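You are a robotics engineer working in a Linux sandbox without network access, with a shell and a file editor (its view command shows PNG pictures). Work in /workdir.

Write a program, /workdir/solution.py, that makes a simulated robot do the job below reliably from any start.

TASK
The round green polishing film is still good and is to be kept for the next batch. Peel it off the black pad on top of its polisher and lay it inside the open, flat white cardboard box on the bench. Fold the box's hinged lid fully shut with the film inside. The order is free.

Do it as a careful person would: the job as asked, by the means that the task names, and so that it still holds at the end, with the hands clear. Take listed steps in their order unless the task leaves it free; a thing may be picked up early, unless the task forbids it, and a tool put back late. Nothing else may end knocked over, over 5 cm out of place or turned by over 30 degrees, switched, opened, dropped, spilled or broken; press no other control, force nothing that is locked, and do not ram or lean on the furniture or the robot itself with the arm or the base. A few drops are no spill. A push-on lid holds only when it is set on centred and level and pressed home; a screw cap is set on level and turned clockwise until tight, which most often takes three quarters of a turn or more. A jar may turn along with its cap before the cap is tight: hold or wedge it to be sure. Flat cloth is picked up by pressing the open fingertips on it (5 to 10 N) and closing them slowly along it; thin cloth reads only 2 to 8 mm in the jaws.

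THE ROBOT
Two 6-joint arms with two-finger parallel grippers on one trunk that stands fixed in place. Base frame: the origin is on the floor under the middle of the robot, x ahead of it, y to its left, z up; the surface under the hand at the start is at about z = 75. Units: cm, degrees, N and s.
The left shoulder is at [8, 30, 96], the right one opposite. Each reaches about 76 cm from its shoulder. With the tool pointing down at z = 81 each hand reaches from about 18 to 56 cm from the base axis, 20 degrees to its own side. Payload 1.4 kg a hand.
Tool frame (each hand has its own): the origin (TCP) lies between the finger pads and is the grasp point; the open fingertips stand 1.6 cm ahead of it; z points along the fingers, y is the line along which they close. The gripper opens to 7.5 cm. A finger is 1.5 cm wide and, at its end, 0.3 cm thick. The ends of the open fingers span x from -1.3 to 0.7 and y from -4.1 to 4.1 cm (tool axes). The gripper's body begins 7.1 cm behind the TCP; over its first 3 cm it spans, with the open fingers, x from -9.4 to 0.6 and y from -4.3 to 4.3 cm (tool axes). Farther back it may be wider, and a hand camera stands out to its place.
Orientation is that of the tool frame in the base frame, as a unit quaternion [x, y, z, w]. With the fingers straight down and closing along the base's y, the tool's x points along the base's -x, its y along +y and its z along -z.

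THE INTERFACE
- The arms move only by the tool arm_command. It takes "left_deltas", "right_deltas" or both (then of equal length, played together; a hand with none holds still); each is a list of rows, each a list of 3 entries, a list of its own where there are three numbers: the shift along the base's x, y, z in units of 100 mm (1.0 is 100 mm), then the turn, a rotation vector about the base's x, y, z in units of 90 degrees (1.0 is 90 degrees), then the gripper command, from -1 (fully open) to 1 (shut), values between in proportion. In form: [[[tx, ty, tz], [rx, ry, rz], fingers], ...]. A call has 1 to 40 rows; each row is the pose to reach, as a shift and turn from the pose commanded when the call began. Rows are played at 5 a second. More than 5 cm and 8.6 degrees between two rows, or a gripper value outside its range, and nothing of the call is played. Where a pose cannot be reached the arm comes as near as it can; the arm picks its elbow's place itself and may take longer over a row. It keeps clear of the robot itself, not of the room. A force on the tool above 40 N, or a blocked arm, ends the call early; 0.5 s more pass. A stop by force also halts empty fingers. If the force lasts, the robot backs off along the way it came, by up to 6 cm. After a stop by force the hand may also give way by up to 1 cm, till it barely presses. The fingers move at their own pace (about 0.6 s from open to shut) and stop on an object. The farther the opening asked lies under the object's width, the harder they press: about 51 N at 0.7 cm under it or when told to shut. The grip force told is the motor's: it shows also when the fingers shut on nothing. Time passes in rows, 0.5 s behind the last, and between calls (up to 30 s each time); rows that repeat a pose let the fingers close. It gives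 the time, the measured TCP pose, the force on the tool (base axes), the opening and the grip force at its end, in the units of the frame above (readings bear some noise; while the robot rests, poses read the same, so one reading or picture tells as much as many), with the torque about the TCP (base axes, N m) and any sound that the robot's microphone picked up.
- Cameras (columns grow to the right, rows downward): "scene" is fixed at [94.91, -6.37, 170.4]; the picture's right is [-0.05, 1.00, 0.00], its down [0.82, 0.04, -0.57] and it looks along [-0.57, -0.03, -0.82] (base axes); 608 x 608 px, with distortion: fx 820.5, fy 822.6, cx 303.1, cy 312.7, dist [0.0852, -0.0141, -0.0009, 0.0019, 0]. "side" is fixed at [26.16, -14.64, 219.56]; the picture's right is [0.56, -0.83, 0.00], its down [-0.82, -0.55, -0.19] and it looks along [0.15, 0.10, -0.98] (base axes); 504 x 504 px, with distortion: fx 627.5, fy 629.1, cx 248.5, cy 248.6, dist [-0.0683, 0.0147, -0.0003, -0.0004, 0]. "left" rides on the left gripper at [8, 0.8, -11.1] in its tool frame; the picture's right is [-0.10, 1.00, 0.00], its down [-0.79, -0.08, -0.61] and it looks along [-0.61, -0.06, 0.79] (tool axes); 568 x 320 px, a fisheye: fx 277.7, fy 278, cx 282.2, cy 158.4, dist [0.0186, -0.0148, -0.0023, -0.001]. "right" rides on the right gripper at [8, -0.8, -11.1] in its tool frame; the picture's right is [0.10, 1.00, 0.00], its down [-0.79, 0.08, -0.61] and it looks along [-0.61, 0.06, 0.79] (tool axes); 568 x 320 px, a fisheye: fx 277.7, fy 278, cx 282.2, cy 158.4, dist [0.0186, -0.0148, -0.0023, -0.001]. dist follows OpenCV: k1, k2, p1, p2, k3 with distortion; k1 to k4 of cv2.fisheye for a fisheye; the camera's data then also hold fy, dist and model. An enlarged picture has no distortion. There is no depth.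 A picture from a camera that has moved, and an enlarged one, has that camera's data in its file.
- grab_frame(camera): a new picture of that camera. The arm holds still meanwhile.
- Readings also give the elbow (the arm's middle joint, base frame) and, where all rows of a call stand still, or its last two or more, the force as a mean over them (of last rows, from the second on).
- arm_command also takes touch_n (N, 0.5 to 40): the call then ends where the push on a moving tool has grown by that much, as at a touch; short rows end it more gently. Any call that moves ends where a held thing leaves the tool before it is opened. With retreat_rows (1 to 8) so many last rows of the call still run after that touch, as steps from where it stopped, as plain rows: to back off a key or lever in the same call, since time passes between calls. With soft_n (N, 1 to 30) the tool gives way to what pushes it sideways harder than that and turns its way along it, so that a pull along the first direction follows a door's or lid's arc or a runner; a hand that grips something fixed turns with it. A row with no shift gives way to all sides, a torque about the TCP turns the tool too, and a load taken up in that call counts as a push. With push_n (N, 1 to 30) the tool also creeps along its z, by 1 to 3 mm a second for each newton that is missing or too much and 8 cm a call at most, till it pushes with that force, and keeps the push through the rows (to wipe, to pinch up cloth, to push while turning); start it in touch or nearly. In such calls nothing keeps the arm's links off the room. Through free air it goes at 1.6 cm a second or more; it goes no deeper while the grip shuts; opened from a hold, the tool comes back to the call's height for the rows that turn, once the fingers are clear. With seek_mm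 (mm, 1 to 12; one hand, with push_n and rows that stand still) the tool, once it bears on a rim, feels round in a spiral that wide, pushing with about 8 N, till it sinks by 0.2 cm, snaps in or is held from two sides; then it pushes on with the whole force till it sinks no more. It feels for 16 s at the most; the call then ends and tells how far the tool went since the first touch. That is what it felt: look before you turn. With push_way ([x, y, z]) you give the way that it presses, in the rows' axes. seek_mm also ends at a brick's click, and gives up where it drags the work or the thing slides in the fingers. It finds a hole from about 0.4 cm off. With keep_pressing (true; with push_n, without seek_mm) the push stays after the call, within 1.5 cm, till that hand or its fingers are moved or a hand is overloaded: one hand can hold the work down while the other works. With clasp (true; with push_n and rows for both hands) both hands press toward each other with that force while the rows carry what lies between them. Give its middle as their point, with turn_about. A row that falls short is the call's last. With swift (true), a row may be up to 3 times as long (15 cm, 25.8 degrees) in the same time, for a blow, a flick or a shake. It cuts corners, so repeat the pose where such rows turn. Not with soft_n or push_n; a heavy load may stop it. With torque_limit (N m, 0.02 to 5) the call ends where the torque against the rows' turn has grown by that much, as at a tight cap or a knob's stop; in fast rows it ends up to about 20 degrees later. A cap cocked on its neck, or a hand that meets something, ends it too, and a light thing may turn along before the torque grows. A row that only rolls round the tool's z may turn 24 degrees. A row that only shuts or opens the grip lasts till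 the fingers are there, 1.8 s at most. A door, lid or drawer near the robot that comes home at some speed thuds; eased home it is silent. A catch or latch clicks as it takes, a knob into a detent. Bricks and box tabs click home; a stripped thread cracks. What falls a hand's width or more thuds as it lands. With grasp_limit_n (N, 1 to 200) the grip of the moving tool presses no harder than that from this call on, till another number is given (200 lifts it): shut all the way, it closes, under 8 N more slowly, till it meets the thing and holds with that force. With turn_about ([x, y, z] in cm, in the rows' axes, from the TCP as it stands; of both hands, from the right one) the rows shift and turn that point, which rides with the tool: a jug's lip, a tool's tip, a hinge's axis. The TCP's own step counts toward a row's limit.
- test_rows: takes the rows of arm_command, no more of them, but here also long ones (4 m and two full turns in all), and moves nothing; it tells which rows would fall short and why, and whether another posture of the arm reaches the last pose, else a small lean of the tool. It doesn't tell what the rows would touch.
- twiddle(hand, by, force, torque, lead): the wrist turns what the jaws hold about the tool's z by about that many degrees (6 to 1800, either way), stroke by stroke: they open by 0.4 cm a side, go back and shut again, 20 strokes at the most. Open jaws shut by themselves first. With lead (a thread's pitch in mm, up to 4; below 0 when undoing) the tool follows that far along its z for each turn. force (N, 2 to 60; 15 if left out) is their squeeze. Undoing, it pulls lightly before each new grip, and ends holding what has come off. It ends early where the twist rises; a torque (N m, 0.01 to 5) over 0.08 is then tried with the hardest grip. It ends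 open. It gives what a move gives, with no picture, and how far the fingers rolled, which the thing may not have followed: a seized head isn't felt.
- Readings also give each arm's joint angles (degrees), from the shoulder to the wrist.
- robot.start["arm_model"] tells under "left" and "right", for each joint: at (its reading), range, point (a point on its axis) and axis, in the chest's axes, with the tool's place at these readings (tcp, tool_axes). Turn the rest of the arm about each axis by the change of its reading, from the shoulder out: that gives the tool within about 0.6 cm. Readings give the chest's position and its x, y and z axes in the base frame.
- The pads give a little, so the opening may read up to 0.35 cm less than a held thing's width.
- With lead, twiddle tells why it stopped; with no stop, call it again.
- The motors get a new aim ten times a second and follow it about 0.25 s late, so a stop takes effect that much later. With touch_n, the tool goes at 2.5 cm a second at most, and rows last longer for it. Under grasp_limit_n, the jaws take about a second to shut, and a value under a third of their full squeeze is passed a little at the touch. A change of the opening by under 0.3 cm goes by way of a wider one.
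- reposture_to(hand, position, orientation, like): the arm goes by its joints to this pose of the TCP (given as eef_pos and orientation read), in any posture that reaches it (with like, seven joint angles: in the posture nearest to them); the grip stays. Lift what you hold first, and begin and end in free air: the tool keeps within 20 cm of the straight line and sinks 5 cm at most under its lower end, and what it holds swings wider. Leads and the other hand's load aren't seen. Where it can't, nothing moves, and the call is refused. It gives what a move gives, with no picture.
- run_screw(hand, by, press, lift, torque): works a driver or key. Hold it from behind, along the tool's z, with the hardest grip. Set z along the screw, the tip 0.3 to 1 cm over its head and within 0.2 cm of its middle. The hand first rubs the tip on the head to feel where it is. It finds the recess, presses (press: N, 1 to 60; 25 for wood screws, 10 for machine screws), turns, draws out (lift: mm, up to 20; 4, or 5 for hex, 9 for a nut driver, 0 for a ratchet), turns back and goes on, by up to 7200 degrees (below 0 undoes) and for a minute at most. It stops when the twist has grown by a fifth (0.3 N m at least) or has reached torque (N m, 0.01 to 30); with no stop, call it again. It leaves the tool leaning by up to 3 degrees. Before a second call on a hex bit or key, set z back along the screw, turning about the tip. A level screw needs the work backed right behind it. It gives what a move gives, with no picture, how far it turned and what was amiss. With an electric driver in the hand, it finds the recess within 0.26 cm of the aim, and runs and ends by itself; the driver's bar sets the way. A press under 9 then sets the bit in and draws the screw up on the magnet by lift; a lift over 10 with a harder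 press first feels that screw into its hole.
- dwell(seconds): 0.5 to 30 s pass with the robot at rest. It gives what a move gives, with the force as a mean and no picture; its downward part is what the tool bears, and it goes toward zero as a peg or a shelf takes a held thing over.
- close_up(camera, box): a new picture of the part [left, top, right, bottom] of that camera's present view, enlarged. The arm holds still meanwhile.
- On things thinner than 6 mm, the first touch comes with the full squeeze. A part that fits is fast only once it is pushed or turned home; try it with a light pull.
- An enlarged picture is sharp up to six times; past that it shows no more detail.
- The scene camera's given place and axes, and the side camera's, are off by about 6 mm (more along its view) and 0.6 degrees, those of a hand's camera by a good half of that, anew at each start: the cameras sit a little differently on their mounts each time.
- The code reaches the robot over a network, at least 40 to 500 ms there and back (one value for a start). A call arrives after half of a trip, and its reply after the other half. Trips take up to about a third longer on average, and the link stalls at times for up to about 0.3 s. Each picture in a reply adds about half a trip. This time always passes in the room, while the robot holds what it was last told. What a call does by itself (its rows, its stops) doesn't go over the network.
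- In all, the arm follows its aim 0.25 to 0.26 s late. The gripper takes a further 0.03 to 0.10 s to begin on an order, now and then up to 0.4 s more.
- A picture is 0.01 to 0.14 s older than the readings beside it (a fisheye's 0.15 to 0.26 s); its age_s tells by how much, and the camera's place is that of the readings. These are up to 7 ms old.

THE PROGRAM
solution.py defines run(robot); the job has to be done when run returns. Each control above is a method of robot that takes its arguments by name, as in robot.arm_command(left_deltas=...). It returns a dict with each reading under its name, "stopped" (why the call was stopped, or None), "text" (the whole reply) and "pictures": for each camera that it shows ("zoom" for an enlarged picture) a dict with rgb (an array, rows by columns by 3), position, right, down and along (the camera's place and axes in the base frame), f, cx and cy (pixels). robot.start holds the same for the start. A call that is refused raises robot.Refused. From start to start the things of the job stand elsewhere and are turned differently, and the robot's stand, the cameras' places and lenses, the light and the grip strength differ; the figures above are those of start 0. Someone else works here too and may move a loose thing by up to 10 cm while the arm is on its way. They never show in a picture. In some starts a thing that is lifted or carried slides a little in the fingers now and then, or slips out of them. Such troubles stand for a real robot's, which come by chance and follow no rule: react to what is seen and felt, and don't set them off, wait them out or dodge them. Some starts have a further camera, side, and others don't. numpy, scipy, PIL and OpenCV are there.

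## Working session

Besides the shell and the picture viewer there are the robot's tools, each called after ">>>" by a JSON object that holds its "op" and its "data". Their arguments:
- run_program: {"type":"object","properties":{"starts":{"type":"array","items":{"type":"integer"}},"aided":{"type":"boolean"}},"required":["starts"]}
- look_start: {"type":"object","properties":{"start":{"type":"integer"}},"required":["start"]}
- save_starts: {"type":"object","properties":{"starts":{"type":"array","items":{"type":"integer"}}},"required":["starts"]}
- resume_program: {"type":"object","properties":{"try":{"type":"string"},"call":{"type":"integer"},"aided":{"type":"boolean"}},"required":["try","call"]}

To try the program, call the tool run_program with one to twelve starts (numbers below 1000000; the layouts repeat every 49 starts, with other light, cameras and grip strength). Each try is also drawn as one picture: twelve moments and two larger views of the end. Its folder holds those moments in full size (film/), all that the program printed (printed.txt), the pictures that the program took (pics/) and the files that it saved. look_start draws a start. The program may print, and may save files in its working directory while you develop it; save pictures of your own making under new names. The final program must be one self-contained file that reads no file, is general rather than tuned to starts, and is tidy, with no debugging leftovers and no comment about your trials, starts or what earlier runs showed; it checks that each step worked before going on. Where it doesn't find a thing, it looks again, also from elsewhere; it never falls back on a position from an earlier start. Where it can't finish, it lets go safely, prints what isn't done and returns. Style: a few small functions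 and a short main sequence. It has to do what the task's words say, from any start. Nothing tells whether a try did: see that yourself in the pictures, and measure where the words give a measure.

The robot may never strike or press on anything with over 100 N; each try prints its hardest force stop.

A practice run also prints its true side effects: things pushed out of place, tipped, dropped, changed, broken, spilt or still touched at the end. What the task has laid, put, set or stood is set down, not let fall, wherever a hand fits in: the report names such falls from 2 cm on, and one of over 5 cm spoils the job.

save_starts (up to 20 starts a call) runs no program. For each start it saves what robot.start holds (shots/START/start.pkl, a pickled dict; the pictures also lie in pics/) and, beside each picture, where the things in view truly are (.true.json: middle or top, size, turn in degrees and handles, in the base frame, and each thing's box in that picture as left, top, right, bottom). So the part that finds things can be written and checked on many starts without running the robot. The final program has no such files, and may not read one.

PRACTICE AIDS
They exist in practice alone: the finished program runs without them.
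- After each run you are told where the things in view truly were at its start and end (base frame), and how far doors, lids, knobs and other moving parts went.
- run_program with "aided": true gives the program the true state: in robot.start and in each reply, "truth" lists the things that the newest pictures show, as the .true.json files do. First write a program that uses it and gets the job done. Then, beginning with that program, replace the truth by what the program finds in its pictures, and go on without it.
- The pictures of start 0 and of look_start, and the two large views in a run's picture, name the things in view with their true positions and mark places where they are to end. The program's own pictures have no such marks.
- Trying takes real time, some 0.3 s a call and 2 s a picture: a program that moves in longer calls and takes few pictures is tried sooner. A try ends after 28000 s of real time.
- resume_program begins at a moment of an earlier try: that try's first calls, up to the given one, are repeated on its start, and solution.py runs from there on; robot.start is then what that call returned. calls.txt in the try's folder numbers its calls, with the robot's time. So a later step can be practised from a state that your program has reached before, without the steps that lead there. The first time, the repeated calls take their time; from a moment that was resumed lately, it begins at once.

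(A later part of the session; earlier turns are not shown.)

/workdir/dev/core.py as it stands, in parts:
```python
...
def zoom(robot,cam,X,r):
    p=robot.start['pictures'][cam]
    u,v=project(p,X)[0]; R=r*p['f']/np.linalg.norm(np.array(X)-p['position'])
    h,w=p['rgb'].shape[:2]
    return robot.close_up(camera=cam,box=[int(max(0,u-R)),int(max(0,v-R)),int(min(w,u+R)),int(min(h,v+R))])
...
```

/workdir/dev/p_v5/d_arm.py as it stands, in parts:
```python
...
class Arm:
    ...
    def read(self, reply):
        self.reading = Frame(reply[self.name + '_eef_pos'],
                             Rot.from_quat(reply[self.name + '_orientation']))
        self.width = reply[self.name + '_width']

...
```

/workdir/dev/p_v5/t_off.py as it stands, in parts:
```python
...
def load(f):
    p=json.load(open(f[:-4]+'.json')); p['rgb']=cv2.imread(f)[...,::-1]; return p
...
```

>>> {"op": "run_program", "data": {"starts": [2010,2044,2038,2013,2050,2021], "aided": true}}

```text
start 2010: the program ran to its end; ended at 1125 s after 674 calls; force stops 0; side effects: none; picture: runs/055_start2010/film.png
truly, at the start (base frame, cm): polishing film middle [66.8, 8.1, 101.9]; lapping film box middle [39.3, 0.6, 75.7], turned 174.0 degrees; film box lid middle [38.1, -10.4, 82.3], turned to 125.0 degrees (shut 0.0, open 125.0); bottle cap middle [51.3, 26.7, 90.2], turned -70.0 degrees; waste water tub middle [46.0, -23.5, 80.0], turned -90.0 degrees; water bottle middle [51.3, 26.7, 82.8], turned -70.0 degrees; mode key middle [51.1, 13.7, 87.0], slid to -0.0 (shut 0.0, open 0.1); masking tape roll middle [54.4, 37.3, 76.0], turned -60.0 degrees; up key middle [51.0, 11.5, 87.0], slid to -0.0 (shut 0.0, open 0.1); bottle cap middle [61.0, -35.5, 90.2], turned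 -70.0 degrees; mains switch middle [48.4, 48.4, 78.5], turned to 12.0 degrees (shut -12.0, open 12.0); water bottle middle [61.0, -35.5, 82.8], turned -70.0 degrees; down key middle [51.0, 9.2, 87.0], slid to -0.0 (shut 0.0, open 0.1); start key middle [50.4, 51.2, 87.0], slid to -0.0 (shut 0.0, open 0.1); jog key middle [51.0, 7.0, 87.0], slid to -0.0 (shut 0.0, open 0.1); front left clamp lever middle [56.4, 18.6, 104.3], turned to 0.0 degrees (shut 0.0, open 115.0)
truly, at the end (base frame, cm): polishing film middle [66.6, 8.3, 103.1]; lapping film box middle [39.3, 0.6, 75.7], turned 174.0 degrees; film box lid middle [38.1, -10.4, 82.3], turned to 125.0 degrees (shut 0.0, open 125.0); rubber polishing pad middle [67.0, 8.0, 101.6], turned -89.0 degrees; platen middle [66.8, 8.1, 100.8], turned to 0.2 degrees (shut 0.0, open 360.0); front left clamp lever middle [56.4, 18.6, 104.3], turned to 0.0 degrees (shut 0.0, open 115.0); front right clamp lever middle [56.9, -2.9, 104.3], turned to 0.0 degrees (shut 0.0, open 115.0); back left clamp lever middle [75.8, 18.4, 104.3], turned to 0.0 degrees (shut 0.0, open 115.0); back right clamp lever middle [75.1, -3.1, 104.3], turned to 0.0 degrees (shut 0.0, open 115.0); second fibre polisher middle [63.6, 7.8, 91.2], turned -91.0 degrees; down key middle [51.0, 9.2, 87.0], slid to -0.0 (shut 0.0, open 0.1); up key middle [51.0, 11.5, 87.0], slid to -0.0 (shut 0.0, open 0.1); jog key middle [51.0, 7.0, 87.0], slid to -0.0 (shut 0.0, open 0.1); mode key middle [51.1, 13.7, 87.0], slid to -0.0 (shut 0.0, open 0.1); clear key middle [50.9, 4.7, 87.0], slid to -0.0 (shut 0.0, open 0.1); start key middle [50.9, 2.5, 87.0], slid to -0.0 (shut 0.0, open 0.1)
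truly, parts that move: film box lid turns from 0 (shut) to 125 (open) degrees: 125 at the start, 125 to 125 on the way, 125 at the end; mode key slides from 0 (shut) to 1 (open) mm: -0 at the start, -0 to -0 on the way, -0 at the end; up key slides from 0 (shut) to 1 (open) mm: -0 at the start, -0 to -0 on the way, -0 at the end; mains switch turns from -12 (shut) to 12 (open) degrees: 12 at the start, 12 to 12 on the way, 12 at the end; down key slides from 0 (shut) to 1 (open) mm: -0 at the start, -0 to -0 on the way, -0 at the end; start key slides from 0 (shut) to 1 (open) mm: -0 at the start, -0 to -0 on the way, -0 at the end; jog key slides from 0 (shut) to 1 (open) mm: -0 at the start, -0 to -0 on the way, -0 at the end; front left clamp lever turns from 0 (shut) to 115 (open) degrees: 0 at the start, 0 to 0 on the way, 0 at the end
Not done: the film is not in the box and the lid is not shut (stuck).

start 2044: the program ran to its end; ended at 1049 s after 590 calls; force stops 0; side effects: none; picture: runs/055_start2044/film.png
truly, at the start (base frame, cm): polishing film middle [66.8, -11.9, 101.9]; lapping film box middle [37.6, -2.9, 75.7], turned -12.0 degrees; film box lid middle [39.9, 7.9, 82.3], turned to 125.0 degrees (shut 0.0, open 125.0); short-tailed cable coil middle [32.4, 37.3, 76.1], turned -90.0 degrees; mains switch middle [48.9, -20.2, 78.5], turned to 12.0 degrees (shut -12.0, open 12.0); start key middle [50.9, -17.5, 87.0], slid to -0.0 (shut 0.0, open 0.1); waste water tub middle [46.0, -43.5, 80.0], turned -90.0 degrees; clear key middle [50.9, -15.3, 87.0], slid to -0.0 (shut 0.0, open 0.1); mains switch middle [48.4, 28.4, 78.5], turned to 12.0 degrees (shut -12.0, open 12.0); jog key middle [51.0, -13.0, 87.0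], slid to -0.0 (shut 0.0, open 0.1); down key middle [50.4, 37.9, 87.0], slid to -0.0 (shut 0.0, open 0.1); up key middle [50.4, 40.1, 87.0], slid to -0.0 (shut 0.0, open 0.1); down key middle [51.0, -10.8, 87.0], slid to -0.0 (shut 0.0, open 0.1); mode key middle [50.4, 42.4, 87.0], slid to -0.0 (shut 0.0, open 0.1); up key middle [51.0, -8.5, 87.0], slid to -0.0 (shut 0.0, open 0.1); front right clamp lever middle [56.9, -22.9, 104.3], turned to 0.0 degrees (shut 0.0, open 115.0)
truly, at the end (base frame, cm): polishing film middle [67.2, -12.0, 101.9]; lapping film box middle [37.6, -2.9, 75.7], turned -12.0 degrees; film box lid middle [39.9, 7.9, 82.3], turned to 125.0 degrees (shut 0.0, open 125.0); rubber polishing pad middle [67.1, -11.8, 101.6], turned -90.0 degrees; platen middle [66.8, -11.9, 100.8], turned to 0.2 degrees (shut 0.0, open 360.0); platen crank middle [66.1, -12.2, 100.0], turned to -0.2 degrees (shut 0.0, open 360.0); front left clamp lever middle [56.4, -1.4, 104.3], turned to 0.0 degrees (shut 0.0, open 115.0); front right clamp lever middle [56.9, -22.9, 104.3], turned to 0.0 degrees (shut 0.0, open 115.0); back left clamp lever middle [75.8, -1.6, 104.3], turned to 0.0 degrees (shut 0.0, open 115.0); back right clamp lever middle [75.1, -23.1, 104.3], turned to 0.0 degrees (shut 0.0, open 115.0); second fibre polisher middle [63.6, -12.2, 91.2], turned -91.0 degrees; down key middle [51.0, -10.8, 87.0], slid to -0.0 (shut 0.0, open 0.1); jog key middle [51.0, -13.0, 87.0], slid to -0.0 (shut 0.0, open 0.1); up key middle [51.0, -8.5, 87.0], slid to -0.0 (shut 0.0, open 0.1); clear key middle [50.9, -15.3, 87.0], slid to -0.0 (shut 0.0, open 0.1); mode key middle [51.1, -6.3, 87.0], slid to -0.0 (shut 0.0, open 0.1)
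truly, parts that move: film box lid turns from 0 (shut) to 125 (open) degrees: 125 at the start, 125 to 125 on the way, 125 at the end; mains switch turns from -12 (shut) to 12 (open) degrees: 12 at the start, 12 to 12 on the way, 12 at the end; start key slides from 0 (shut) to 1 (open) mm: -0 at the start, -0 to -0 on the way, -0 at the end; clear key slides from 0 (shut) to 1 (open) mm: -0 at the start, -0 to -0 on the way, -0 at the end; mains switch turns from -12 (shut) to 12 (open) degrees: 12 at the start, 12 to 12 on the way, 12 at the end; jog key slides from 0 (shut) to 1 (open) mm: -0 at the start, -0 to -0 on the way, -0 at the end; down key slides from 0 (shut) to 1 (open) mm: -0 at the start, -0 to -0 on the way, -0 at the end; up key slides from 0 (shut) to 1 (open) mm: -0 at the start, -0 to -0 on the way, -0 at the end
Not done: the film is not in the box and the lid is not shut (end of experiment).

start 2038: the program ran to its end; ended at 420 s after 257 calls; force stops 0; side effects: film green is still touched; picture: runs/055_start2038/film.png
truly, at the start (base frame, cm): polishing film middle [66.8, -1.9, 101.9]; lapping film box middle [35.3, -0.8, 75.7], turned -180.0 degrees; film box lid middle [35.4, -11.9, 82.3], turned to 125.0 degrees (shut 0.0, open 125.0); waste water tub middle [46.0, -33.5, 80.0], turned -90.0 degrees; start key middle [50.4, 41.2, 87.0], slid to -0.0 (shut 0.0, open 0.1); mains switch middle [48.4, 38.4, 78.5], turned to 12.0 degrees (shut -12.0, open 12.0); clear key middle [50.4, 43.4, 87.0], slid to -0.0 (shut 0.0, open 0.1); bottle cap middle [51.3, 16.7, 90.2], turned -70.0 degrees; jog key middle [50.4, 45.6, 87.0], slid to -0.0 (shut 0.0, open 0.1); water bottle middle [51.3, 16.7, 82.8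], turned -70.0 degrees; masking tape roll middle [54.4, 27.3, 76.0], turned -60.0 degrees; down key middle [50.4, 47.9, 87.0], slid to -0.0 (shut 0.0, open 0.1); short-tailed cable coil middle [32.4, 47.3, 76.1], turned -90.0 degrees; up key middle [50.4, 50.1, 87.0], slid to -0.0 (shut 0.0, open 0.1); front right clamp lever middle [54.7, 37.4, 104.3], turned to 112.0 degrees (shut 0.0, open 115.0); mains switch middle [48.9, -10.2, 78.5], turned to 12.0 degrees (shut -12.0, open 12.0)
truly, at the end (base frame, cm): polishing film middle [66.5, -2.7, 110.0]; lapping film box middle [35.3, -0.8, 75.7], turned -180.0 degrees; film box lid middle [35.4, -11.9, 82.3], turned to 125.0 degrees (shut 0.0, open 125.0); rubber polishing pad middle [66.9, -2.0, 101.6], turned -90.0 degrees; platen middle [66.8, -1.9, 100.8], turned to 0.0 degrees (shut 0.0, open 360.0); platen crank middle [66.1, -2.2, 100.0], turned to -0.0 degrees (shut 0.0, open 360.0); front right clamp lever middle [56.9, -12.9, 104.3], turned to 0.0 degrees (shut 0.0, open 115.0); front left clamp lever middle [56.4, 8.6, 104.3], turned to 0.0 degrees (shut 0.0, open 115.0); back right clamp lever middle [75.1, -13.1, 104.3], turned to 0.0 degrees (shut 0.0, open 115.0); back left clamp lever middle [75.8, 8.4, 104.3], turned to 0.0 degrees (shut 0.0, open 115.0); second fibre polisher middle [63.6, -2.2, 91.2], turned -91.0 degrees; jog key middle [51.0, -3.0, 87.0], slid to -0.0 (shut 0.0, open 0.1); down key middle [51.0, -0.8, 87.0], slid to -0.0 (shut 0.0, open 0.1); clear key middle [50.9, -5.3, 87.0], slid to -0.0 (shut 0.0, open 0.1); up key middle [51.0, 1.5, 87.0], slid to -0.0 (shut 0.0, open 0.1); start key middle [50.9, -7.5, 87.0], slid to -0.0 (shut 0.0, open 0.1)
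truly, parts that move: film box lid turns from 0 (shut) to 125 (open) degrees: 125 at the start, 125 to 125 on the way, 125 at the end; start key slides from 0 (shut) to 1 (open) mm: -0 at the start, -0 to -0 on the way, -0 at the end; mains switch turns from -12 (shut) to 12 (open) degrees: 12 at the start, 12 to 12 on the way, 12 at the end; clear key slides from 0 (shut) to 1 (open) mm: -0 at the start, -0 to -0 on the way, -0 at the end; jog key slides from 0 (shut) to 1 (open) mm: -0 at the start, -0 to -0 on the way, -0 at the end; down key slides from 0 (shut) to 1 (open) mm: -0 at the start, -0 to -0 on the way, -0 at the end; up key slides from 0 (shut) to 1 (open) mm: -0 at the start, -0 to -0 on the way, -0 at the end; front right clamp lever turns from 0 (shut) to 115 (open) degrees: 112 at the start, 0 to 112 on the way, 0 at the end
Not done: the film is not in the box and the lid is not shut (stuck).

start 2013: the program ran to its end; ended at 165 s after 84 calls; force stops 0; side effects: none; picture: runs/055_start2013/film.png
truly, at the start (base frame, cm): polishing film middle [71.8, -6.9, 101.9]; lapping film box middle [41.7, -2.8, 75.7], turned 14.0 degrees; film box lid middle [39.0, 7.9, 82.3], turned to 125.0 degrees (shut 0.0, open 125.0); waste water tub middle [51.0, -38.5, 80.0], turned -90.0 degrees; mains switch middle [53.4, 33.4, 78.5], turned to 12.0 degrees (shut -12.0, open 12.0); short-tailed cable coil middle [37.4, 42.3, 76.1], turned -90.0 degrees; mains switch middle [53.9, -15.2, 78.5], turned to 12.0 degrees (shut -12.0, open 12.0); mode key middle [55.4, 47.4, 87.0], slid to -0.0 (shut 0.0, open 0.1); start key middle [55.9, -12.5, 87.0], slid to -0.0 (shut 0.0, open 0.1); masking tape roll middle [59.4, 22.3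, 76.0], turned -60.0 degrees; bottle cap middle [56.3, 11.7, 90.2], turned -70.0 degrees; water bottle middle [56.3, 11.7, 82.8], turned -70.0 degrees; front right clamp lever middle [59.7, 32.4, 104.3], turned to 112.0 degrees (shut 0.0, open 115.0); clear key middle [55.9, -10.3, 87.0], slid to -0.0 (shut 0.0, open 0.1); cable tail middle [52.1, 50.4, 77.2]; jog key middle [56.0, -8.0, 87.0], slid to -0.0 (shut 0.0, open 0.1)
truly, at the end (base frame, cm): polishing film middle [71.3, -7.1, 102.5]; lapping film box middle [41.7, -2.8, 75.7], turned 14.0 degrees; film box lid middle [39.0, 7.9, 82.3], turned to 125.0 degrees (shut 0.0, open 125.0); rubber polishing pad middle [71.9, -6.6, 101.6], turned -92.0 degrees; platen middle [71.8, -6.9, 100.8], turned to 0.0 degrees (shut 0.0, open 360.0); platen crank middle [71.1, -7.2, 100.0], turned to -0.0 degrees (shut 0.0, open 360.0); front left clamp lever middle [61.4, 3.6, 104.3], turned to 0.0 degrees (shut 0.0, open 115.0); front right clamp lever middle [61.9, -17.9, 104.3], turned to 0.0 degrees (shut 0.0, open 115.0); back left clamp lever middle [80.8, 3.4, 104.3], turned to 0.0 degrees (shut 0.0, open 115.0); back right clamp lever middle [80.1, -18.1, 104.3], turned to 0.0 degrees (shut 0.0, open 115.0); second fibre polisher middle [68.6, -7.2, 91.2], turned -91.0 degrees; down key middle [56.0, -5.8, 87.0], slid to -0.0 (shut 0.0, open 0.1); jog key middle [56.0, -8.0, 87.0], slid to -0.0 (shut 0.0, open 0.1); up key middle [56.0, -3.5, 87.0], slid to -0.0 (shut 0.0, open 0.1); clear key middle [55.9, -10.3, 87.0], slid to -0.0 (shut 0.0, open 0.1); mode key middle [56.1, -1.3, 87.0], slid to -0.0 (shut 0.0, open 0.1)
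truly, parts that move: film box lid turns from 0 (shut) to 125 (open) degrees: 125 at the start, 125 to 125 on the way, 125 at the end; mains switch turns from -12 (shut) to 12 (open) degrees: 12 at the start, 12 to 12 on the way, 12 at the end; mains switch turns from -12 (shut) to 12 (open) degrees: 12 at the start, 12 to 12 on the way, 12 at the end; mode key slides from 0 (shut) to 1 (open) mm: -0 at the start, -0 to -0 on the way, -0 at the end; start key slides from 0 (shut) to 1 (open) mm: -0 at the start, -0 to -0 on the way, -0 at the end; front right clamp lever turns from 0 (shut) to 115 (open) degrees: 112 at the start, 0 to 112 on the way, 0 at the end; clear key slides from 0 (shut) to 1 (open) mm: -0 at the start, -0 to -0 on the way, -0 at the end; jog key slides from 0 (shut) to 1 (open) mm: -0 at the start, -0 to -0 on the way, -0 at the end
Not done: the film is not in the box and the lid is not shut (stuck).

start 2050: the program ran to its end; ended at 954 s after 562 calls; force stops 0; side effects: none; picture: runs/055_start2050/film.png
truly, at the start (base frame, cm): polishing film middle [71.8, 3.1, 101.9]; lapping film box middle [41.8, 0.4, 75.7], turned -22.0 degrees; film box lid middle [46.0, 10.6, 82.3], turned to 125.0 degrees (shut 0.0, open 125.0); waste water tub middle [51.0, -28.5, 80.0], turned -90.0 degrees; bottle cap middle [56.3, 21.7, 90.2], turned -70.0 degrees; water bottle middle [56.3, 21.7, 82.8], turned -70.0 degrees; start key middle [55.4, 46.2, 87.0], slid to -0.0 (shut 0.0, open 0.1); masking tape roll middle [59.4, 32.3, 76.0], turned -60.0 degrees; clear key middle [55.4, 48.4, 87.0], slid to -0.0 (shut 0.0, open 0.1); short-tailed cable coil middle [37.4, 52.3, 76.1], turned -90.0 degrees; jog key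 middle [55.4, 50.6, 87.0], slid to -0.0 (shut 0.0, open 0.1); mode key middle [56.1, 8.7, 87.0], slid to -0.0 (shut 0.0, open 0.1); down key middle [55.4, 52.9, 87.0], slid to -0.0 (shut 0.0, open 0.1); bottle cap middle [66.0, -40.5, 90.2], turned -70.0 degrees; front right clamp lever middle [59.7, 42.4, 104.3], turned to 112.0 degrees (shut 0.0, open 115.0); up key middle [56.0, 6.5, 87.0], slid to -0.0 (shut 0.0, open 0.1)
truly, at the end (base frame, cm): polishing film middle [71.1, 4.1, 101.9]; lapping film box middle [41.8, 0.4, 75.7], turned -22.0 degrees; film box lid middle [46.0, 10.6, 82.3], turned to 125.0 degrees (shut 0.0, open 125.0); rubber polishing pad middle [72.0, 2.9, 101.6], turned -89.0 degrees; platen middle [71.8, 3.0, 100.8], turned to 0.3 degrees (shut 0.0, open 360.0); front right clamp lever middle [61.9, -7.9, 104.3], turned to 0.0 degrees (shut 0.0, open 115.0); front left clamp lever middle [61.4, 13.6, 104.3], turned to 0.0 degrees (shut 0.0, open 115.0); back right clamp lever middle [80.1, -8.1, 104.3], turned to 0.0 degrees (shut 0.0, open 115.0); back left clamp lever middle [80.8, 13.4, 104.3], turned to 0.0 degrees (shut 0.0, open 115.0); second fibre polisher middle [68.6, 2.8, 91.2], turned -91.0 degrees; jog key middle [56.0, 2.0, 87.0], slid to -0.0 (shut 0.0, open 0.1); down key middle [56.0, 4.2, 87.0], slid to -0.0 (shut 0.0, open 0.1); clear key middle [55.9, -0.3, 87.0], slid to -0.0 (shut 0.0, open 0.1); up key middle [56.0, 6.5, 87.0], slid to -0.0 (shut 0.0, open 0.1); start key middle [55.9, -2.5, 87.0], slid to -0.0 (shut 0.0, open 0.1); mode key middle [56.1, 8.7, 87.0], slid to -0.0 (shut 0.0, open 0.1)
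truly, parts that move: film box lid turns from 0 (shut) to 125 (open) degrees: 125 at the start, 125 to 125 on the way, 125 at the end; start key slides from 0 (shut) to 1 (open) mm: -0 at the start, -0 to -0 on the way, -0 at the end; clear key slides from 0 (shut) to 1 (open) mm: -0 at the start, -0 to -0 on the way, -0 at the end; jog key slides from 0 (shut) to 1 (open) mm: -0 at the start, -0 to -0 on the way, -0 at the end; mode key slides from 0 (shut) to 1 (open) mm: -0 at the start, -0 to -0 on the way, -0 at the end; down key slides from 0 (shut) to 1 (open) mm: -0 at the start, -0 to -0 on the way, -0 at the end; front right clamp lever turns from 0 (shut) to 115 (open) degrees: 112 at the start, 0 to 112 on the way, 0 at the end; up key slides from 0 (shut) to 1 (open) mm: -0 at the start, -0 to -0 on the way, -0 at the end
Not done: the film is not in the box and the lid is not shut (end of experiment).

start 2021: the program ran to its end; ended at 965 s after 577 calls; force stops 0; side effects: none; picture: runs/055_start2021/film.png
truly, at the start (base frame, cm): polishing film middle [71.8, -6.9, 101.9]; lapping film box middle [44.7, -10.5, 75.7], turned 85.0 degrees; film box lid middle [33.7, -9.5, 82.3], turned to 125.0 degrees (shut 0.0, open 125.0); start key middle [55.4, 36.2, 87.0], slid to -0.0 (shut 0.0, open 0.1); waste water tub middle [51.0, -38.5, 80.0], turned -90.0 degrees; mains switch middle [53.4, 33.4, 78.5], turned to 12.0 degrees (shut -12.0, open 12.0); short-tailed cable coil middle [37.4, 42.3, 76.1], turned -90.0 degrees; mains switch middle [53.9, -15.2, 78.5], turned to 12.0 degrees (shut -12.0, open 12.0); mode key middle [55.4, 47.4, 87.0], slid to -0.0 (shut 0.0, open 0.1); start key middle [55.9, -12.5,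 87.0], slid to -0.0 (shut 0.0, open 0.1); masking tape roll middle [59.4, 22.3, 76.0], turned -60.0 degrees; bottle cap middle [56.3, 11.7, 90.2], turned -70.0 degrees; front right clamp lever middle [59.7, 32.4, 104.3], turned to 112.0 degrees (shut 0.0, open 115.0); water bottle middle [56.3, 11.7, 82.8], turned -70.0 degrees; clear key middle [55.9, -10.3, 87.0], slid to -0.0 (shut 0.0, open 0.1); cable tail middle [52.1, 50.4, 77.2]
truly, at the end (base frame, cm): polishing film middle [71.5, -7.2, 101.9]; lapping film box middle [44.7, -10.5, 75.7], turned 85.0 degrees; film box lid middle [33.7, -9.5, 82.3], turned to 125.0 degrees (shut 0.0, open 125.0); rubber polishing pad middle [72.0, -6.8, 101.6], turned -91.0 degrees; platen middle [71.8, -6.9, 100.8], turned to 0.0 degrees (shut 0.0, open 360.0); platen crank middle [71.1, -7.2, 100.0], turned to -0.0 degrees (shut 0.0, open 360.0); front left clamp lever middle [61.4, 3.6, 104.3], turned to 0.0 degrees (shut 0.0, open 115.0); front right clamp lever middle [61.9, -17.9, 104.3], turned to 0.0 degrees (shut 0.0, open 115.0); back left clamp lever middle [80.8, 3.4, 104.3], turned to 0.0 degrees (shut 0.0, open 115.0); back right clamp lever middle [80.1, -18.1, 104.3], turned to 0.0 degrees (shut 0.0, open 115.0); second fibre polisher middle [68.6, -7.2, 91.2], turned -91.0 degrees; down key middle [56.0, -5.8, 87.0], slid to -0.0 (shut 0.0, open 0.1); jog key middle [56.0, -8.0, 87.0], slid to -0.0 (shut 0.0, open 0.1); up key middle [56.0, -3.5, 87.0], slid to -0.0 (shut 0.0, open 0.1); clear key middle [55.9, -10.3, 87.0], slid to -0.0 (shut 0.0, open 0.1); mode key middle [56.1, -1.3, 87.0], slid to -0.0 (shut 0.0, open 0.1)
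truly, parts that move: film box lid turns from 0 (shut) to 125 (open) degrees: 125 at the start, 125 to 125 on the way, 125 at the end; start key slides from 0 (shut) to 1 (open) mm: -0 at the start, -0 to -0 on the way, -0 at the end; mains switch turns from -12 (shut) to 12 (open) degrees: 12 at the start, 12 to 12 on the way, 12 at the end; mains switch turns from -12 (shut) to 12 (open) degrees: 12 at the start, 12 to 12 on the way, 12 at the end; mode key slides from 0 (shut) to 1 (open) mm: -0 at the start, -0 to -0 on the way, -0 at the end; front right clamp lever turns from 0 (shut) to 115 (open) degrees: 112 at the start, 0 to 112 on the way, 0 at the end; clear key slides from 0 (shut) to 1 (open) mm: -0 at the start, -0 to -0 on the way, -0 at the end; jog key slides from 0 (shut) to 1 (open) mm: -0 at the start, -0 to -0 on the way, -0 at the end
Not done: the film is not in the box and the lid is not shut (end of experiment).
```

```bash
cd /workdir/runs; for d in 055_*; do echo $d $(grep -c 'EXP in' $d/log.txt); grep -E 'CLING|rock 1|rock 2|at5|Trace|Error' $d/log.txt | grep -v '^#' | cut -c1-150; done
```

```text
055_start2010 34
EXP in 72 1.5 [ 66.6   7.9 104.1] 106.7 CLING
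EXP at5 [ 66.6   7.9 106.1] 108.7
EXP rock 15 [ 66.9   8.3 101.9] 101.9 FREE
EXP in 77 1.5 [ 65.9   7.5 103.8] 107.3 CLING
EXP at5 [ 65.9   7.7 105.5] 109.5
EXP rock 15 [ 66.1   8.9 101.9] 101.9 FREE
EXP in 66 1.5 [ 66.3   8.6 105.8] 106.9 CLING
EXP at5 [ 66.1   8.6 108.4] 110.8
EXP rock 15 [ 66.2   9.2 106.8] 110.7 still
EXP rock 15 [ 66.9   8.5 106.4] 110.5 still
EXP rock 25 [ 66.3   9.  105.9] 110.6 still
EXP rock 25 [ 66.6   8.3 103.1] 106.5 still
055_start2013 1
EXP in 72 1.5 [ 71.   -7.8 106.6] 108.7 CLING
EXP at5 [ 71.   -7.8 108.5] 110.5
EXP rock 15 [ 71.1  -7.2 102.4] 104.2 still
EXP rock 15 [ 71.   -7.2 102.5] 104.2 still
EXP rock 25 [ 71.1  -7.2 102.5] 104.2 still
EXP rock 25 [ 71.3  -7.1 102.5] 104.2 still
055_start2021 36
055_start2038 12
EXP in 72 2.1 [ 66.4  -2.2 104.4] 105.1 CLING
EXP at5 [ 66.5  -2.1 106.7] 107.3
EXP rock 15 [ 66.6  -2.6 104.7] 107.7 still
EXP rock 15 [ 66.5  -2.7 104.4] 107.3 still
EXP rock 25 [ 66.5  -2.6 104.7] 107.8 still
EXP rock 25 [ 66.6  -2.6 104.2] 106.9 still
055_start2044 36
055_start2050 36
```

```bash
cd /workdir/runs; python3 /workdir/dev/sum.py 048 | cut -c1-260; grep -E 'lay_film|let_go|sight_filled|centre_film|peel_film' 048_start2028/log.txt | cut -c1-170; python3 -c "
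from PIL import Image
import glob
W=Image.new('RGB',(1600,1200))
for r,d in enumerate(['048_start2028','047_start171']):
    fs=sorted(glob.glob(d+'/pics/*zoom.png'),key=lambda f:int(f.split('/')[-1].split('_')[0]))[-6:]
    for k,f in enumerate(fs[:5]):
        im=Image.open(f); im.thumbnail((530,300)); W.paste(im,(533*(k%3),600*r+300*(k//3)))
W.save('/workdir/dev/v.png')
"
```

```text
048_start2010 lr Done: the film lies in the box and the lid is shut. | sights 4 boxclear 0.58 8 off ['[0.08 0.41 0.  ]', '[0.07 0.35 0.  ]'] lid [('[-0.8 -1.1]', '0.74')] cl (1.9, 'peel_film') plans ['5.8/3.3/t66', '10.1/2.1/t72', '9.5/2.9/t30', '5.8/3.7/t25']
048_start2013 rl Done: the film lies in the box and the lid is shut. | sights 5 boxclear 0.56 8 off ['[ 0.23 -0.22  0.  ]', '[ 0.24 -0.19  0.  ]'] lid [('[-0.  -0.2]', '0.77')] cl (1.8, 'peel_film') plans ['3.9/3.4/t72', '4.0/3.6/t72', '9.4/2.3/t72', '11.2/2.5
048_start2017 r Done: the film lies in the box and the lid is shut. | sights 5 boxclear 0.58 8 off ['[-0.27  0.04  0.  ]', '[-0.27 -0.01  0.  ]'] lid [('[1.  0.2]', '0.74')] cl (1.9, 'peel_film') plans ['3.2/3.4/t72', '3.3/3.5/t72', '9.3/2.2/t72', '4.1/3.2/t10
048_start2021 r Done: the film lies in the box and the lid is shut. | sights 4 boxclear 0.58 8 off ['[-0.27  0.08  0.  ]', '[-0.26  0.03  0.  ]'] lid [('[ 1.3 -0.4]', '0.69')] cl (1.7, 'fold_lid') plans ['3.2/2.9/t72', '9.2/1.9/t72', '3.1/3.1/t10', '7.3/2.9/t3
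048_start2024 r Not done: the film is not in the box and the lid is not shut | sights 5 boxclear 0.73 1 off [] lid [] cl (3.2, 'slide_film') plans ['3.2/3.3/t77'] box []  
048_start2025 l Done: the film lies in the box and the lid is shut. | sights 5 boxclear 0.52 10 off ['[-0.26  0.32  0.  ]', '[-0.24  0.32  0.  ]'] lid [('[0.4 0.1]', '0.77')] cl (0.7, 'peel_film') plans ['3.2/2.3/t77', '3.7/2.4/t77', '6.2/1.7/t66', '6.2/2.4/t4
048_start2028 rl Done: the film lies in the box and the lid is shut. | sights 5 boxclear 0.46 12 off ['[ 0.19 -0.49  0.  ]', '[ 0.11 -0.36  0.  ]'] lid [('[-0.8  0.8]', '0.66')] cl (0.6, 'fold_lid') plans ['3.4/3.1/t82', '3.7/3.2/t82', '3.1/2.4/t72', '6.8/2.4/
048_start2033 lr Done: the film lies in the box and the lid is shut. | sights 6 boxclear 0.52 9 off ['[0.14 0.81 0.  ]', '[-0.31  0.02  0.  ]', '[-0.37  0.04  0.  ]'] lid [('[-0.5  0.1]', '0.76')] cl (0.6, 'peel_film') plans ['2.6/2.6/t72', '2.7/2.5/t72', '2.8
048_start2038 r Done: the film lies in the box and the lid is shut. | sights 4 boxclear 0.47 8 off ['[-0.1   0.36  0.  ]', '[-0.14  0.3   0.  ]'] lid [('[-1.1 -0.7]', '0.75')] cl (2.3, 'peel_film') plans ['4.8/2.9/t72', '9.2/2.5/t66', '9.8/3.3/t30', '3.4/3.2/t
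048_start2044 rl Done: the film lies in the box and the lid is shut. | sights 4 boxclear 0.56 8 off ['[ 0.17 -0.3   0.  ]', '[ 0.07 -0.29  0.  ]'] lid [('[0.5 1.5]', '0.76')] cl (2.2, 'peel_film') plans ['6.5/3.4/t66', '9.2/2.5/t66', '10.6/3.3/t30', '7.1/3.6/t
048_start2050 l Done: the film lies in the box and the lid is shut. | sights 5 boxclear 0.55 8 off ['[ 0.07 -0.35  0.  ]', '[ 0.03 -0.34  0.  ]'] lid [('[0.7 1.9]', '0.78')] cl (1.8, 'peel_film') plans ['3.2/3.4/t72', '3.4/3.1/t72', '9.4/2.3/t72', '10.5/3.4/t3
048_start2055 l Done: the film lies in the box and the lid is shut. | sights 5 boxclear 0.43 8 off ['[-0.35  0.41  0.  ]', '[-0.3   0.32  0.  ]'] lid [('[-0.4 -0.6]', '0.57')] cl (0.8, 'peel_film') plans ['3.2/2.5/t82', '3.0/2.1/t82', '1.8/1.7/t66', '7.9/1.8/t
#60 peel_film:698 r t 138.3 cmd [ 59.35 -39.43 112.58] lag [-0.12  0.22  0.17] dR [-0.2  0.   0.1] w 0.02 F [-10.3   6.4  -4.8] cl 2.5 el 38
#61 peel_film:699 r t 140.7 cmd [ 62.13 -37.3  106.58] lag [-0.23 -0.13  0.86] dR [-0.1 -0.7  0.1] w 0.02 F [ 4.9 -3.5  2.9] cl 7.6 el 41
#64 peel_film:702+ r t 144.6 cmd [ 63.2  -35.75 102.48] lag [-0.19 -0.16  0.77] dR [-0.2 -0.9  0.4] w 2.2 F [-5.6  1.1  0.6] cl 4.3 el 51
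#65 peel_film:702+ r t 145.8 cmd [ 63.39 -35.58 101.71] lag [-0.16 -0.18  0.88] dR [-0.3 -1.   0.1] w 2.2 F [-3.3  0.1  0.5] cl 3.7 el 57
#66 peel_film:703+ r t 147.8 cmd [ 65.58 -33.92 102.48] lag [-0.24 -0.15  0.46] dR [ 0.  -0.6  0.2] w 2.2 F [-8.7  2.5 -0.8] cl 2.2 el 50
#67 peel_film:703+ r t 149.0 cmd [ 65.83 -33.77 102.03] lag [-0.25 -0.16  0.56] dR [ 0.  -0.6  0.1] w 2.2 F [-5.6  1.5 -0.6] cl 1.7 el 50
#68 peel_film:705 r t 151.0 cmd [ 65.83 -33.77 102.03] lag [-0.15 -0.2   0.37] dR [ 0.1 -0.3  0. ] w 0.14 F [-4.5  1.9  0.4] cl 2.4 el 50
#69 peel_film:707 r t 153.6 cmd [ 65.83 -33.77 106.03] lag [-0.04 -0.2  -0.01] dR [ 0.1 -0.3  0. ] w 0.14 F [ 4.  -2.1  0.5] cl 2.4 el 41
#70 peel_film:708 r t 156.7 cmd [ 59.35 -39.43 112.58] lag [ 0.3  -0.06 -1.07] dR [ 0.5  1.2 -0.1] w 0.14 F [-2.4  3.4 -3.5] cl 4.1 el 38
   #70 peel_film -> [ 70.68 -30.02 101.84] [0.11 1.46 6.23] 
#85 lay_film:746 r t 187.4 cmd [56.46 -2.85 92.57] lag [-0.04 -0.46  0.24] dR [ 0.3 -0.  -1. ] w 0.14 F [-3.  -2.2 -0.2] cl 5.0 el 70
#86 lay_film:748+ r t 190.9 cmd [56.46 -2.85 86.57] lag [ 0.2  -0.14  0.79] dR [ 0.6 -0.6 -0.9] w 0.14 F [-1.5 -0.9  2. ] cl 4.4 el 70
#87 lay_film:748+ r t 192.1 cmd [56.26 -2.71 85.78] lag [ 0.23 -0.16  0.78] dR [ 0.6 -0.6 -1.1] w 0.14 F [-0.4 -0.4  2.6] cl 4.2 el 76
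#90 lay_film:748+ r t 195.0 cmd [55.23 -3.25 84.61] lag [ 0.12 -0.2  -0.04] dR [-0.2  0.2 -0.3] w 0.14 F [-0.5 -0.1 -0.2] cl 4.2 el 78
#91 lay_film:748+ r t 196.0 cmd [55.12 -3.06 84.65] lag [ 0.17 -0.22 -0.08] dR [-0.2  0.2 -0.6] w 0.14 F [2.9 1.8 0.8] cl 4.5 el 82
#94 lay_film:748+ r t 199.4 cmd [55.21 -3.25 81.1 ] lag [ 0.2  -0.07  0.62] dR [ 0.4 -0.4 -0.4] w 0.14 F [-2.3 -1.5  3. ] cl 3.8 el 82
#95 lay_film:748+ r t 200.7 cmd [55.01 -3.18 80.48] lag [ 0.29 -0.    0.75] dR [ 0.7 -0.6 -0.6] w 0.14 F [ 0.1 -0.7  2.8] cl 3.9 el 84
#96 lay_film:748+ r t 201.7 cmd [54.92 -3.25 80.35] lag [0.32 0.04 0.78] dR [ 0.9 -0.7 -0.6] w 0.14 F [0.5 0.  1.4] cl 4.0 el 84
#99 lay_film:748+ r t 204.6 cmd [54.38 -3.67 78.21] lag [0.19 0.07 0.71] dR [ 0.5 -0.5 -0.4] w 0.14 F [2.7 1.  1. ] cl 3.2 el 85
#100 lay_film:748+ r t 205.8 cmd [54.18 -3.74 77.51] lag [ 0.23 -0.07  0.64] dR [ 0.5 -0.5 -0.8] w 0.14 F [-0.9  0.4  1.4] cl 2.5 el 87
#101 lay_film:748+ r t 206.9 cmd [54.14 -3.6  77.57] lag [ 0.18 -0.    0.54] dR [ 0.5 -0.5 -0.7] w 0.14 F [ 1.9  0.4 -0.6] cl 2.6 el 87
#104 lay_film:757+ r t 209.2 cmd [54.32 -3.62 78.28] lag [ 0.06 -0.07 -0.17] dR [ 0.1  0.2 -0.1] w 0.14 F [-2.5 -1.4  0.3] cl 2.9 el 87
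#105 lay_film:757+ r t 210.2 cmd [54.26 -3.55 78.45] lag [ 0.13 -0.15 -0.29] dR [ 0.1  0.3 -0.4] w 0.14 F [ 2.2  0.5 -0.4] cl 3.4 el 88
#106 lay_film:757+ r t 211.2 cmd [54.19 -3.47 78.57] lag [ 0.13 -0.09 -0.38] dR [ 0.   0.3 -0.6] w 0.14 F [ 3.2  0.9 -1.6] cl 3.5 el 88
#107 let_go:734 r t 213.2 cmd [54.19 -3.47 78.57] lag [ 0.11 -0.11 -0.42] dR [-0.1  0.5 -0.4] w 2.21 F [ 2.3  2.1 -1.1] cl 2.8 el 88
#108 let_go:735 r t 215.8 cmd [52.28 -4.68 81.24] lag [ 0.15 -0.02 -0.38] dR [-0.1  0.4 -0.3] w 2.21 F [ 3.2  0.9 -2.5] cl 3.1 el 89
#109 let_go:736 r t 218.3 cmd [56.27 -2.39 86.68] lag [ 0.02 -0.04  0.49] dR [ 0.5 -0.8 -0.1] w 2.21 F [-5.5 -3.8  0. ] cl 4.7 el 76
#110 let_go:737 r t 220.3 cmd [56.27 -2.39 86.68] lag [ 0.04 -0.03  0.47] dR [ 0.3 -0.4 -0.2] w 0.0 F [-3.4 -3.2  0. ] cl 5.0 el 76
   #110 lay_film -> <[58.83 -0.92 75.05] yaw 122.2 tilt [0. 0.]> 
   #112 sight_filled_box -> <[58.84 -1.15 75.08] yaw 122.2 tilt [-0.5 -0.2]> [ 0.19 -0.49  0.  ] 
   #112 centre_film -> <[58.8  -1.16 75.07] yaw 122.1 tilt [0. 0.]> 
   #123 sight_filled_box -> <[59.1  -3.95 77.4 ] yaw 120.9 tilt [-2.9  3. ]> [ 0.11 -0.36  0.  ] 
```

View /workdir/dev/v.png

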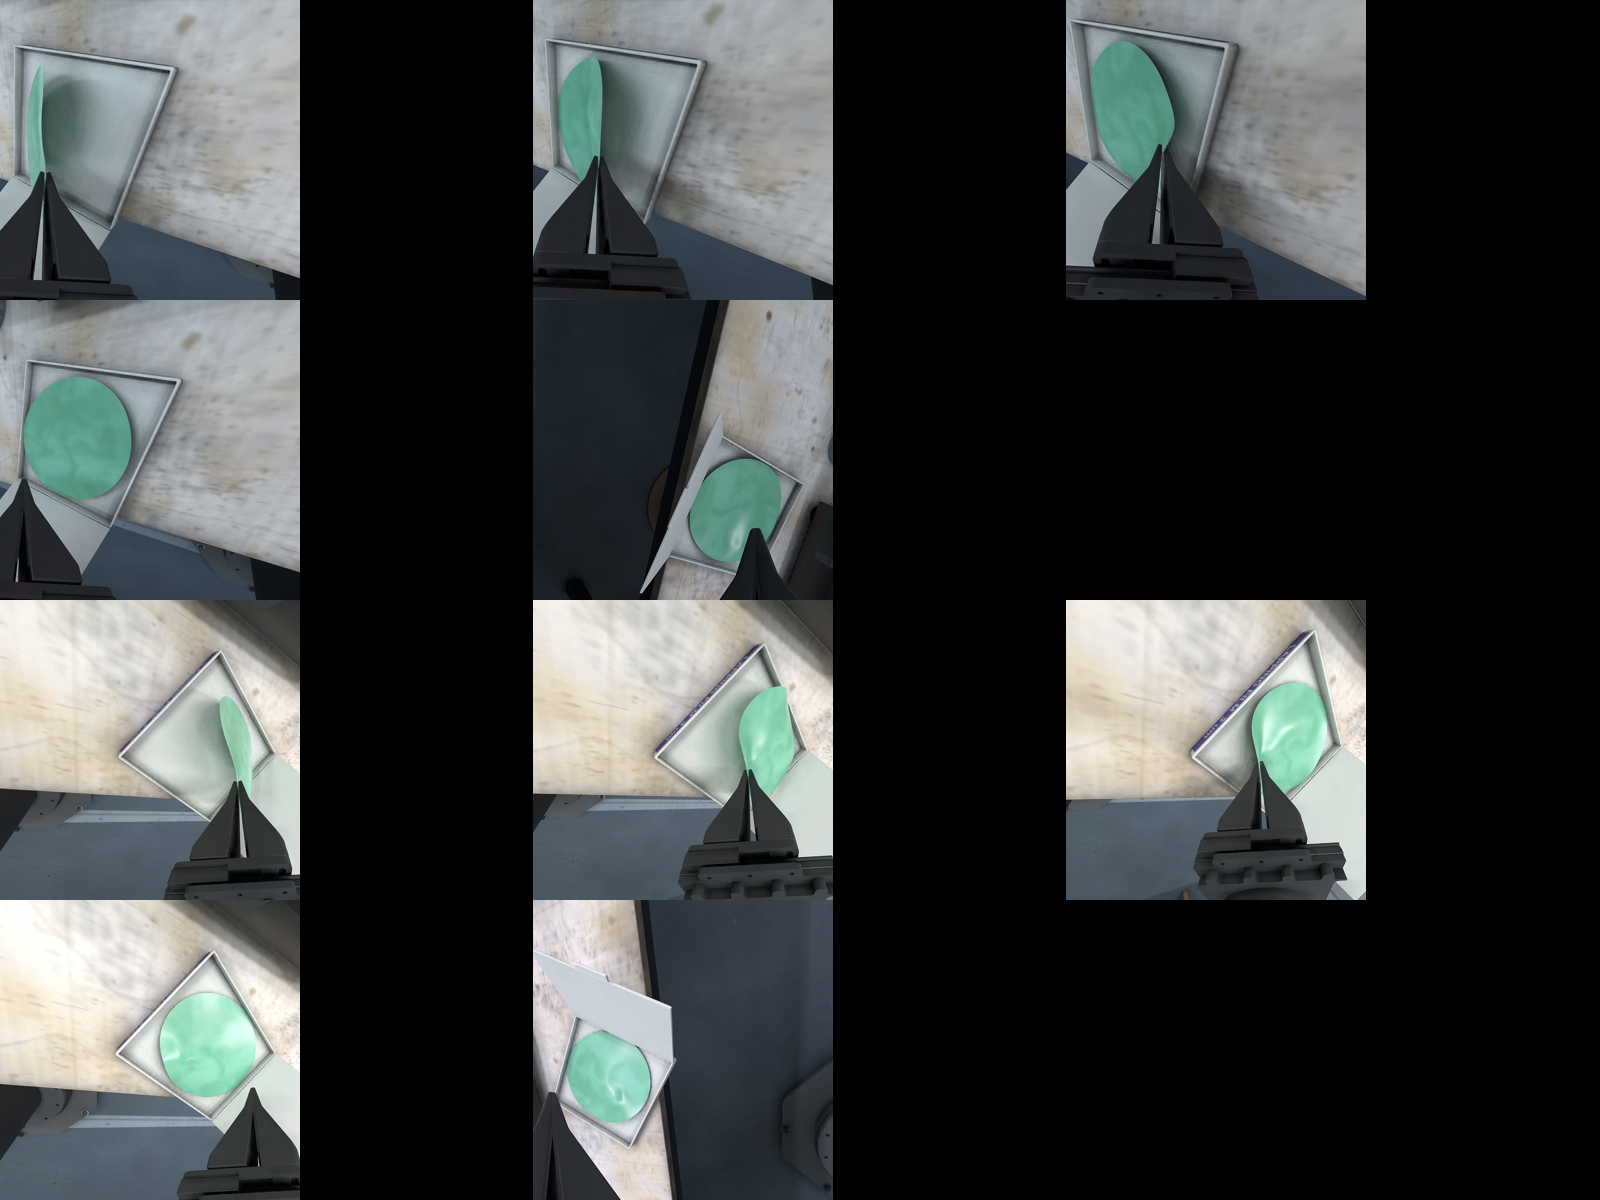

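```bash
cd /workdir/runs; ls 055_*/hand_*.pkl | wc -l; cat > /workdir/dev/p/t_snag.py <<'E'
import glob,pickle,sys
exec(open('/workdir/dev/p/a_head.py').read()); exec(open('/workdir/dev/p/b_see.py').read())
from PIL import Image,ImageDraw
fs=sorted(glob.glob('/workdir/runs/055_*/hand_snag3*.pkl'))+sorted(glob.glob('/workdir/runs/055_*/hand_snag5*.pkl'))+sorted(glob.glob('/workdir/runs/055_*/hand_free3*.pkl'))[:5]+sorted(glob.glob('/workdir/runs/055_*/hand_free5*.pkl'))[:5]
W=Image.new('RGB',(1600,4*300))
for k,f in enumerate(fs):
    pic,rd,mt=pickle.load(open(f,'rb'))
    im=Image.fromarray(pic['rgb']).crop((124,0,444,300)); ImageDraw.Draw(im).text((3,288),f.split('start')[1],fill='yellow'); W.paste(im,(320*(k%5),300*(k//5)))
W.save('/workdir/dev/v.png')
E
python3 /workdir/dev/p/t_snag.py
```

```text
24
```

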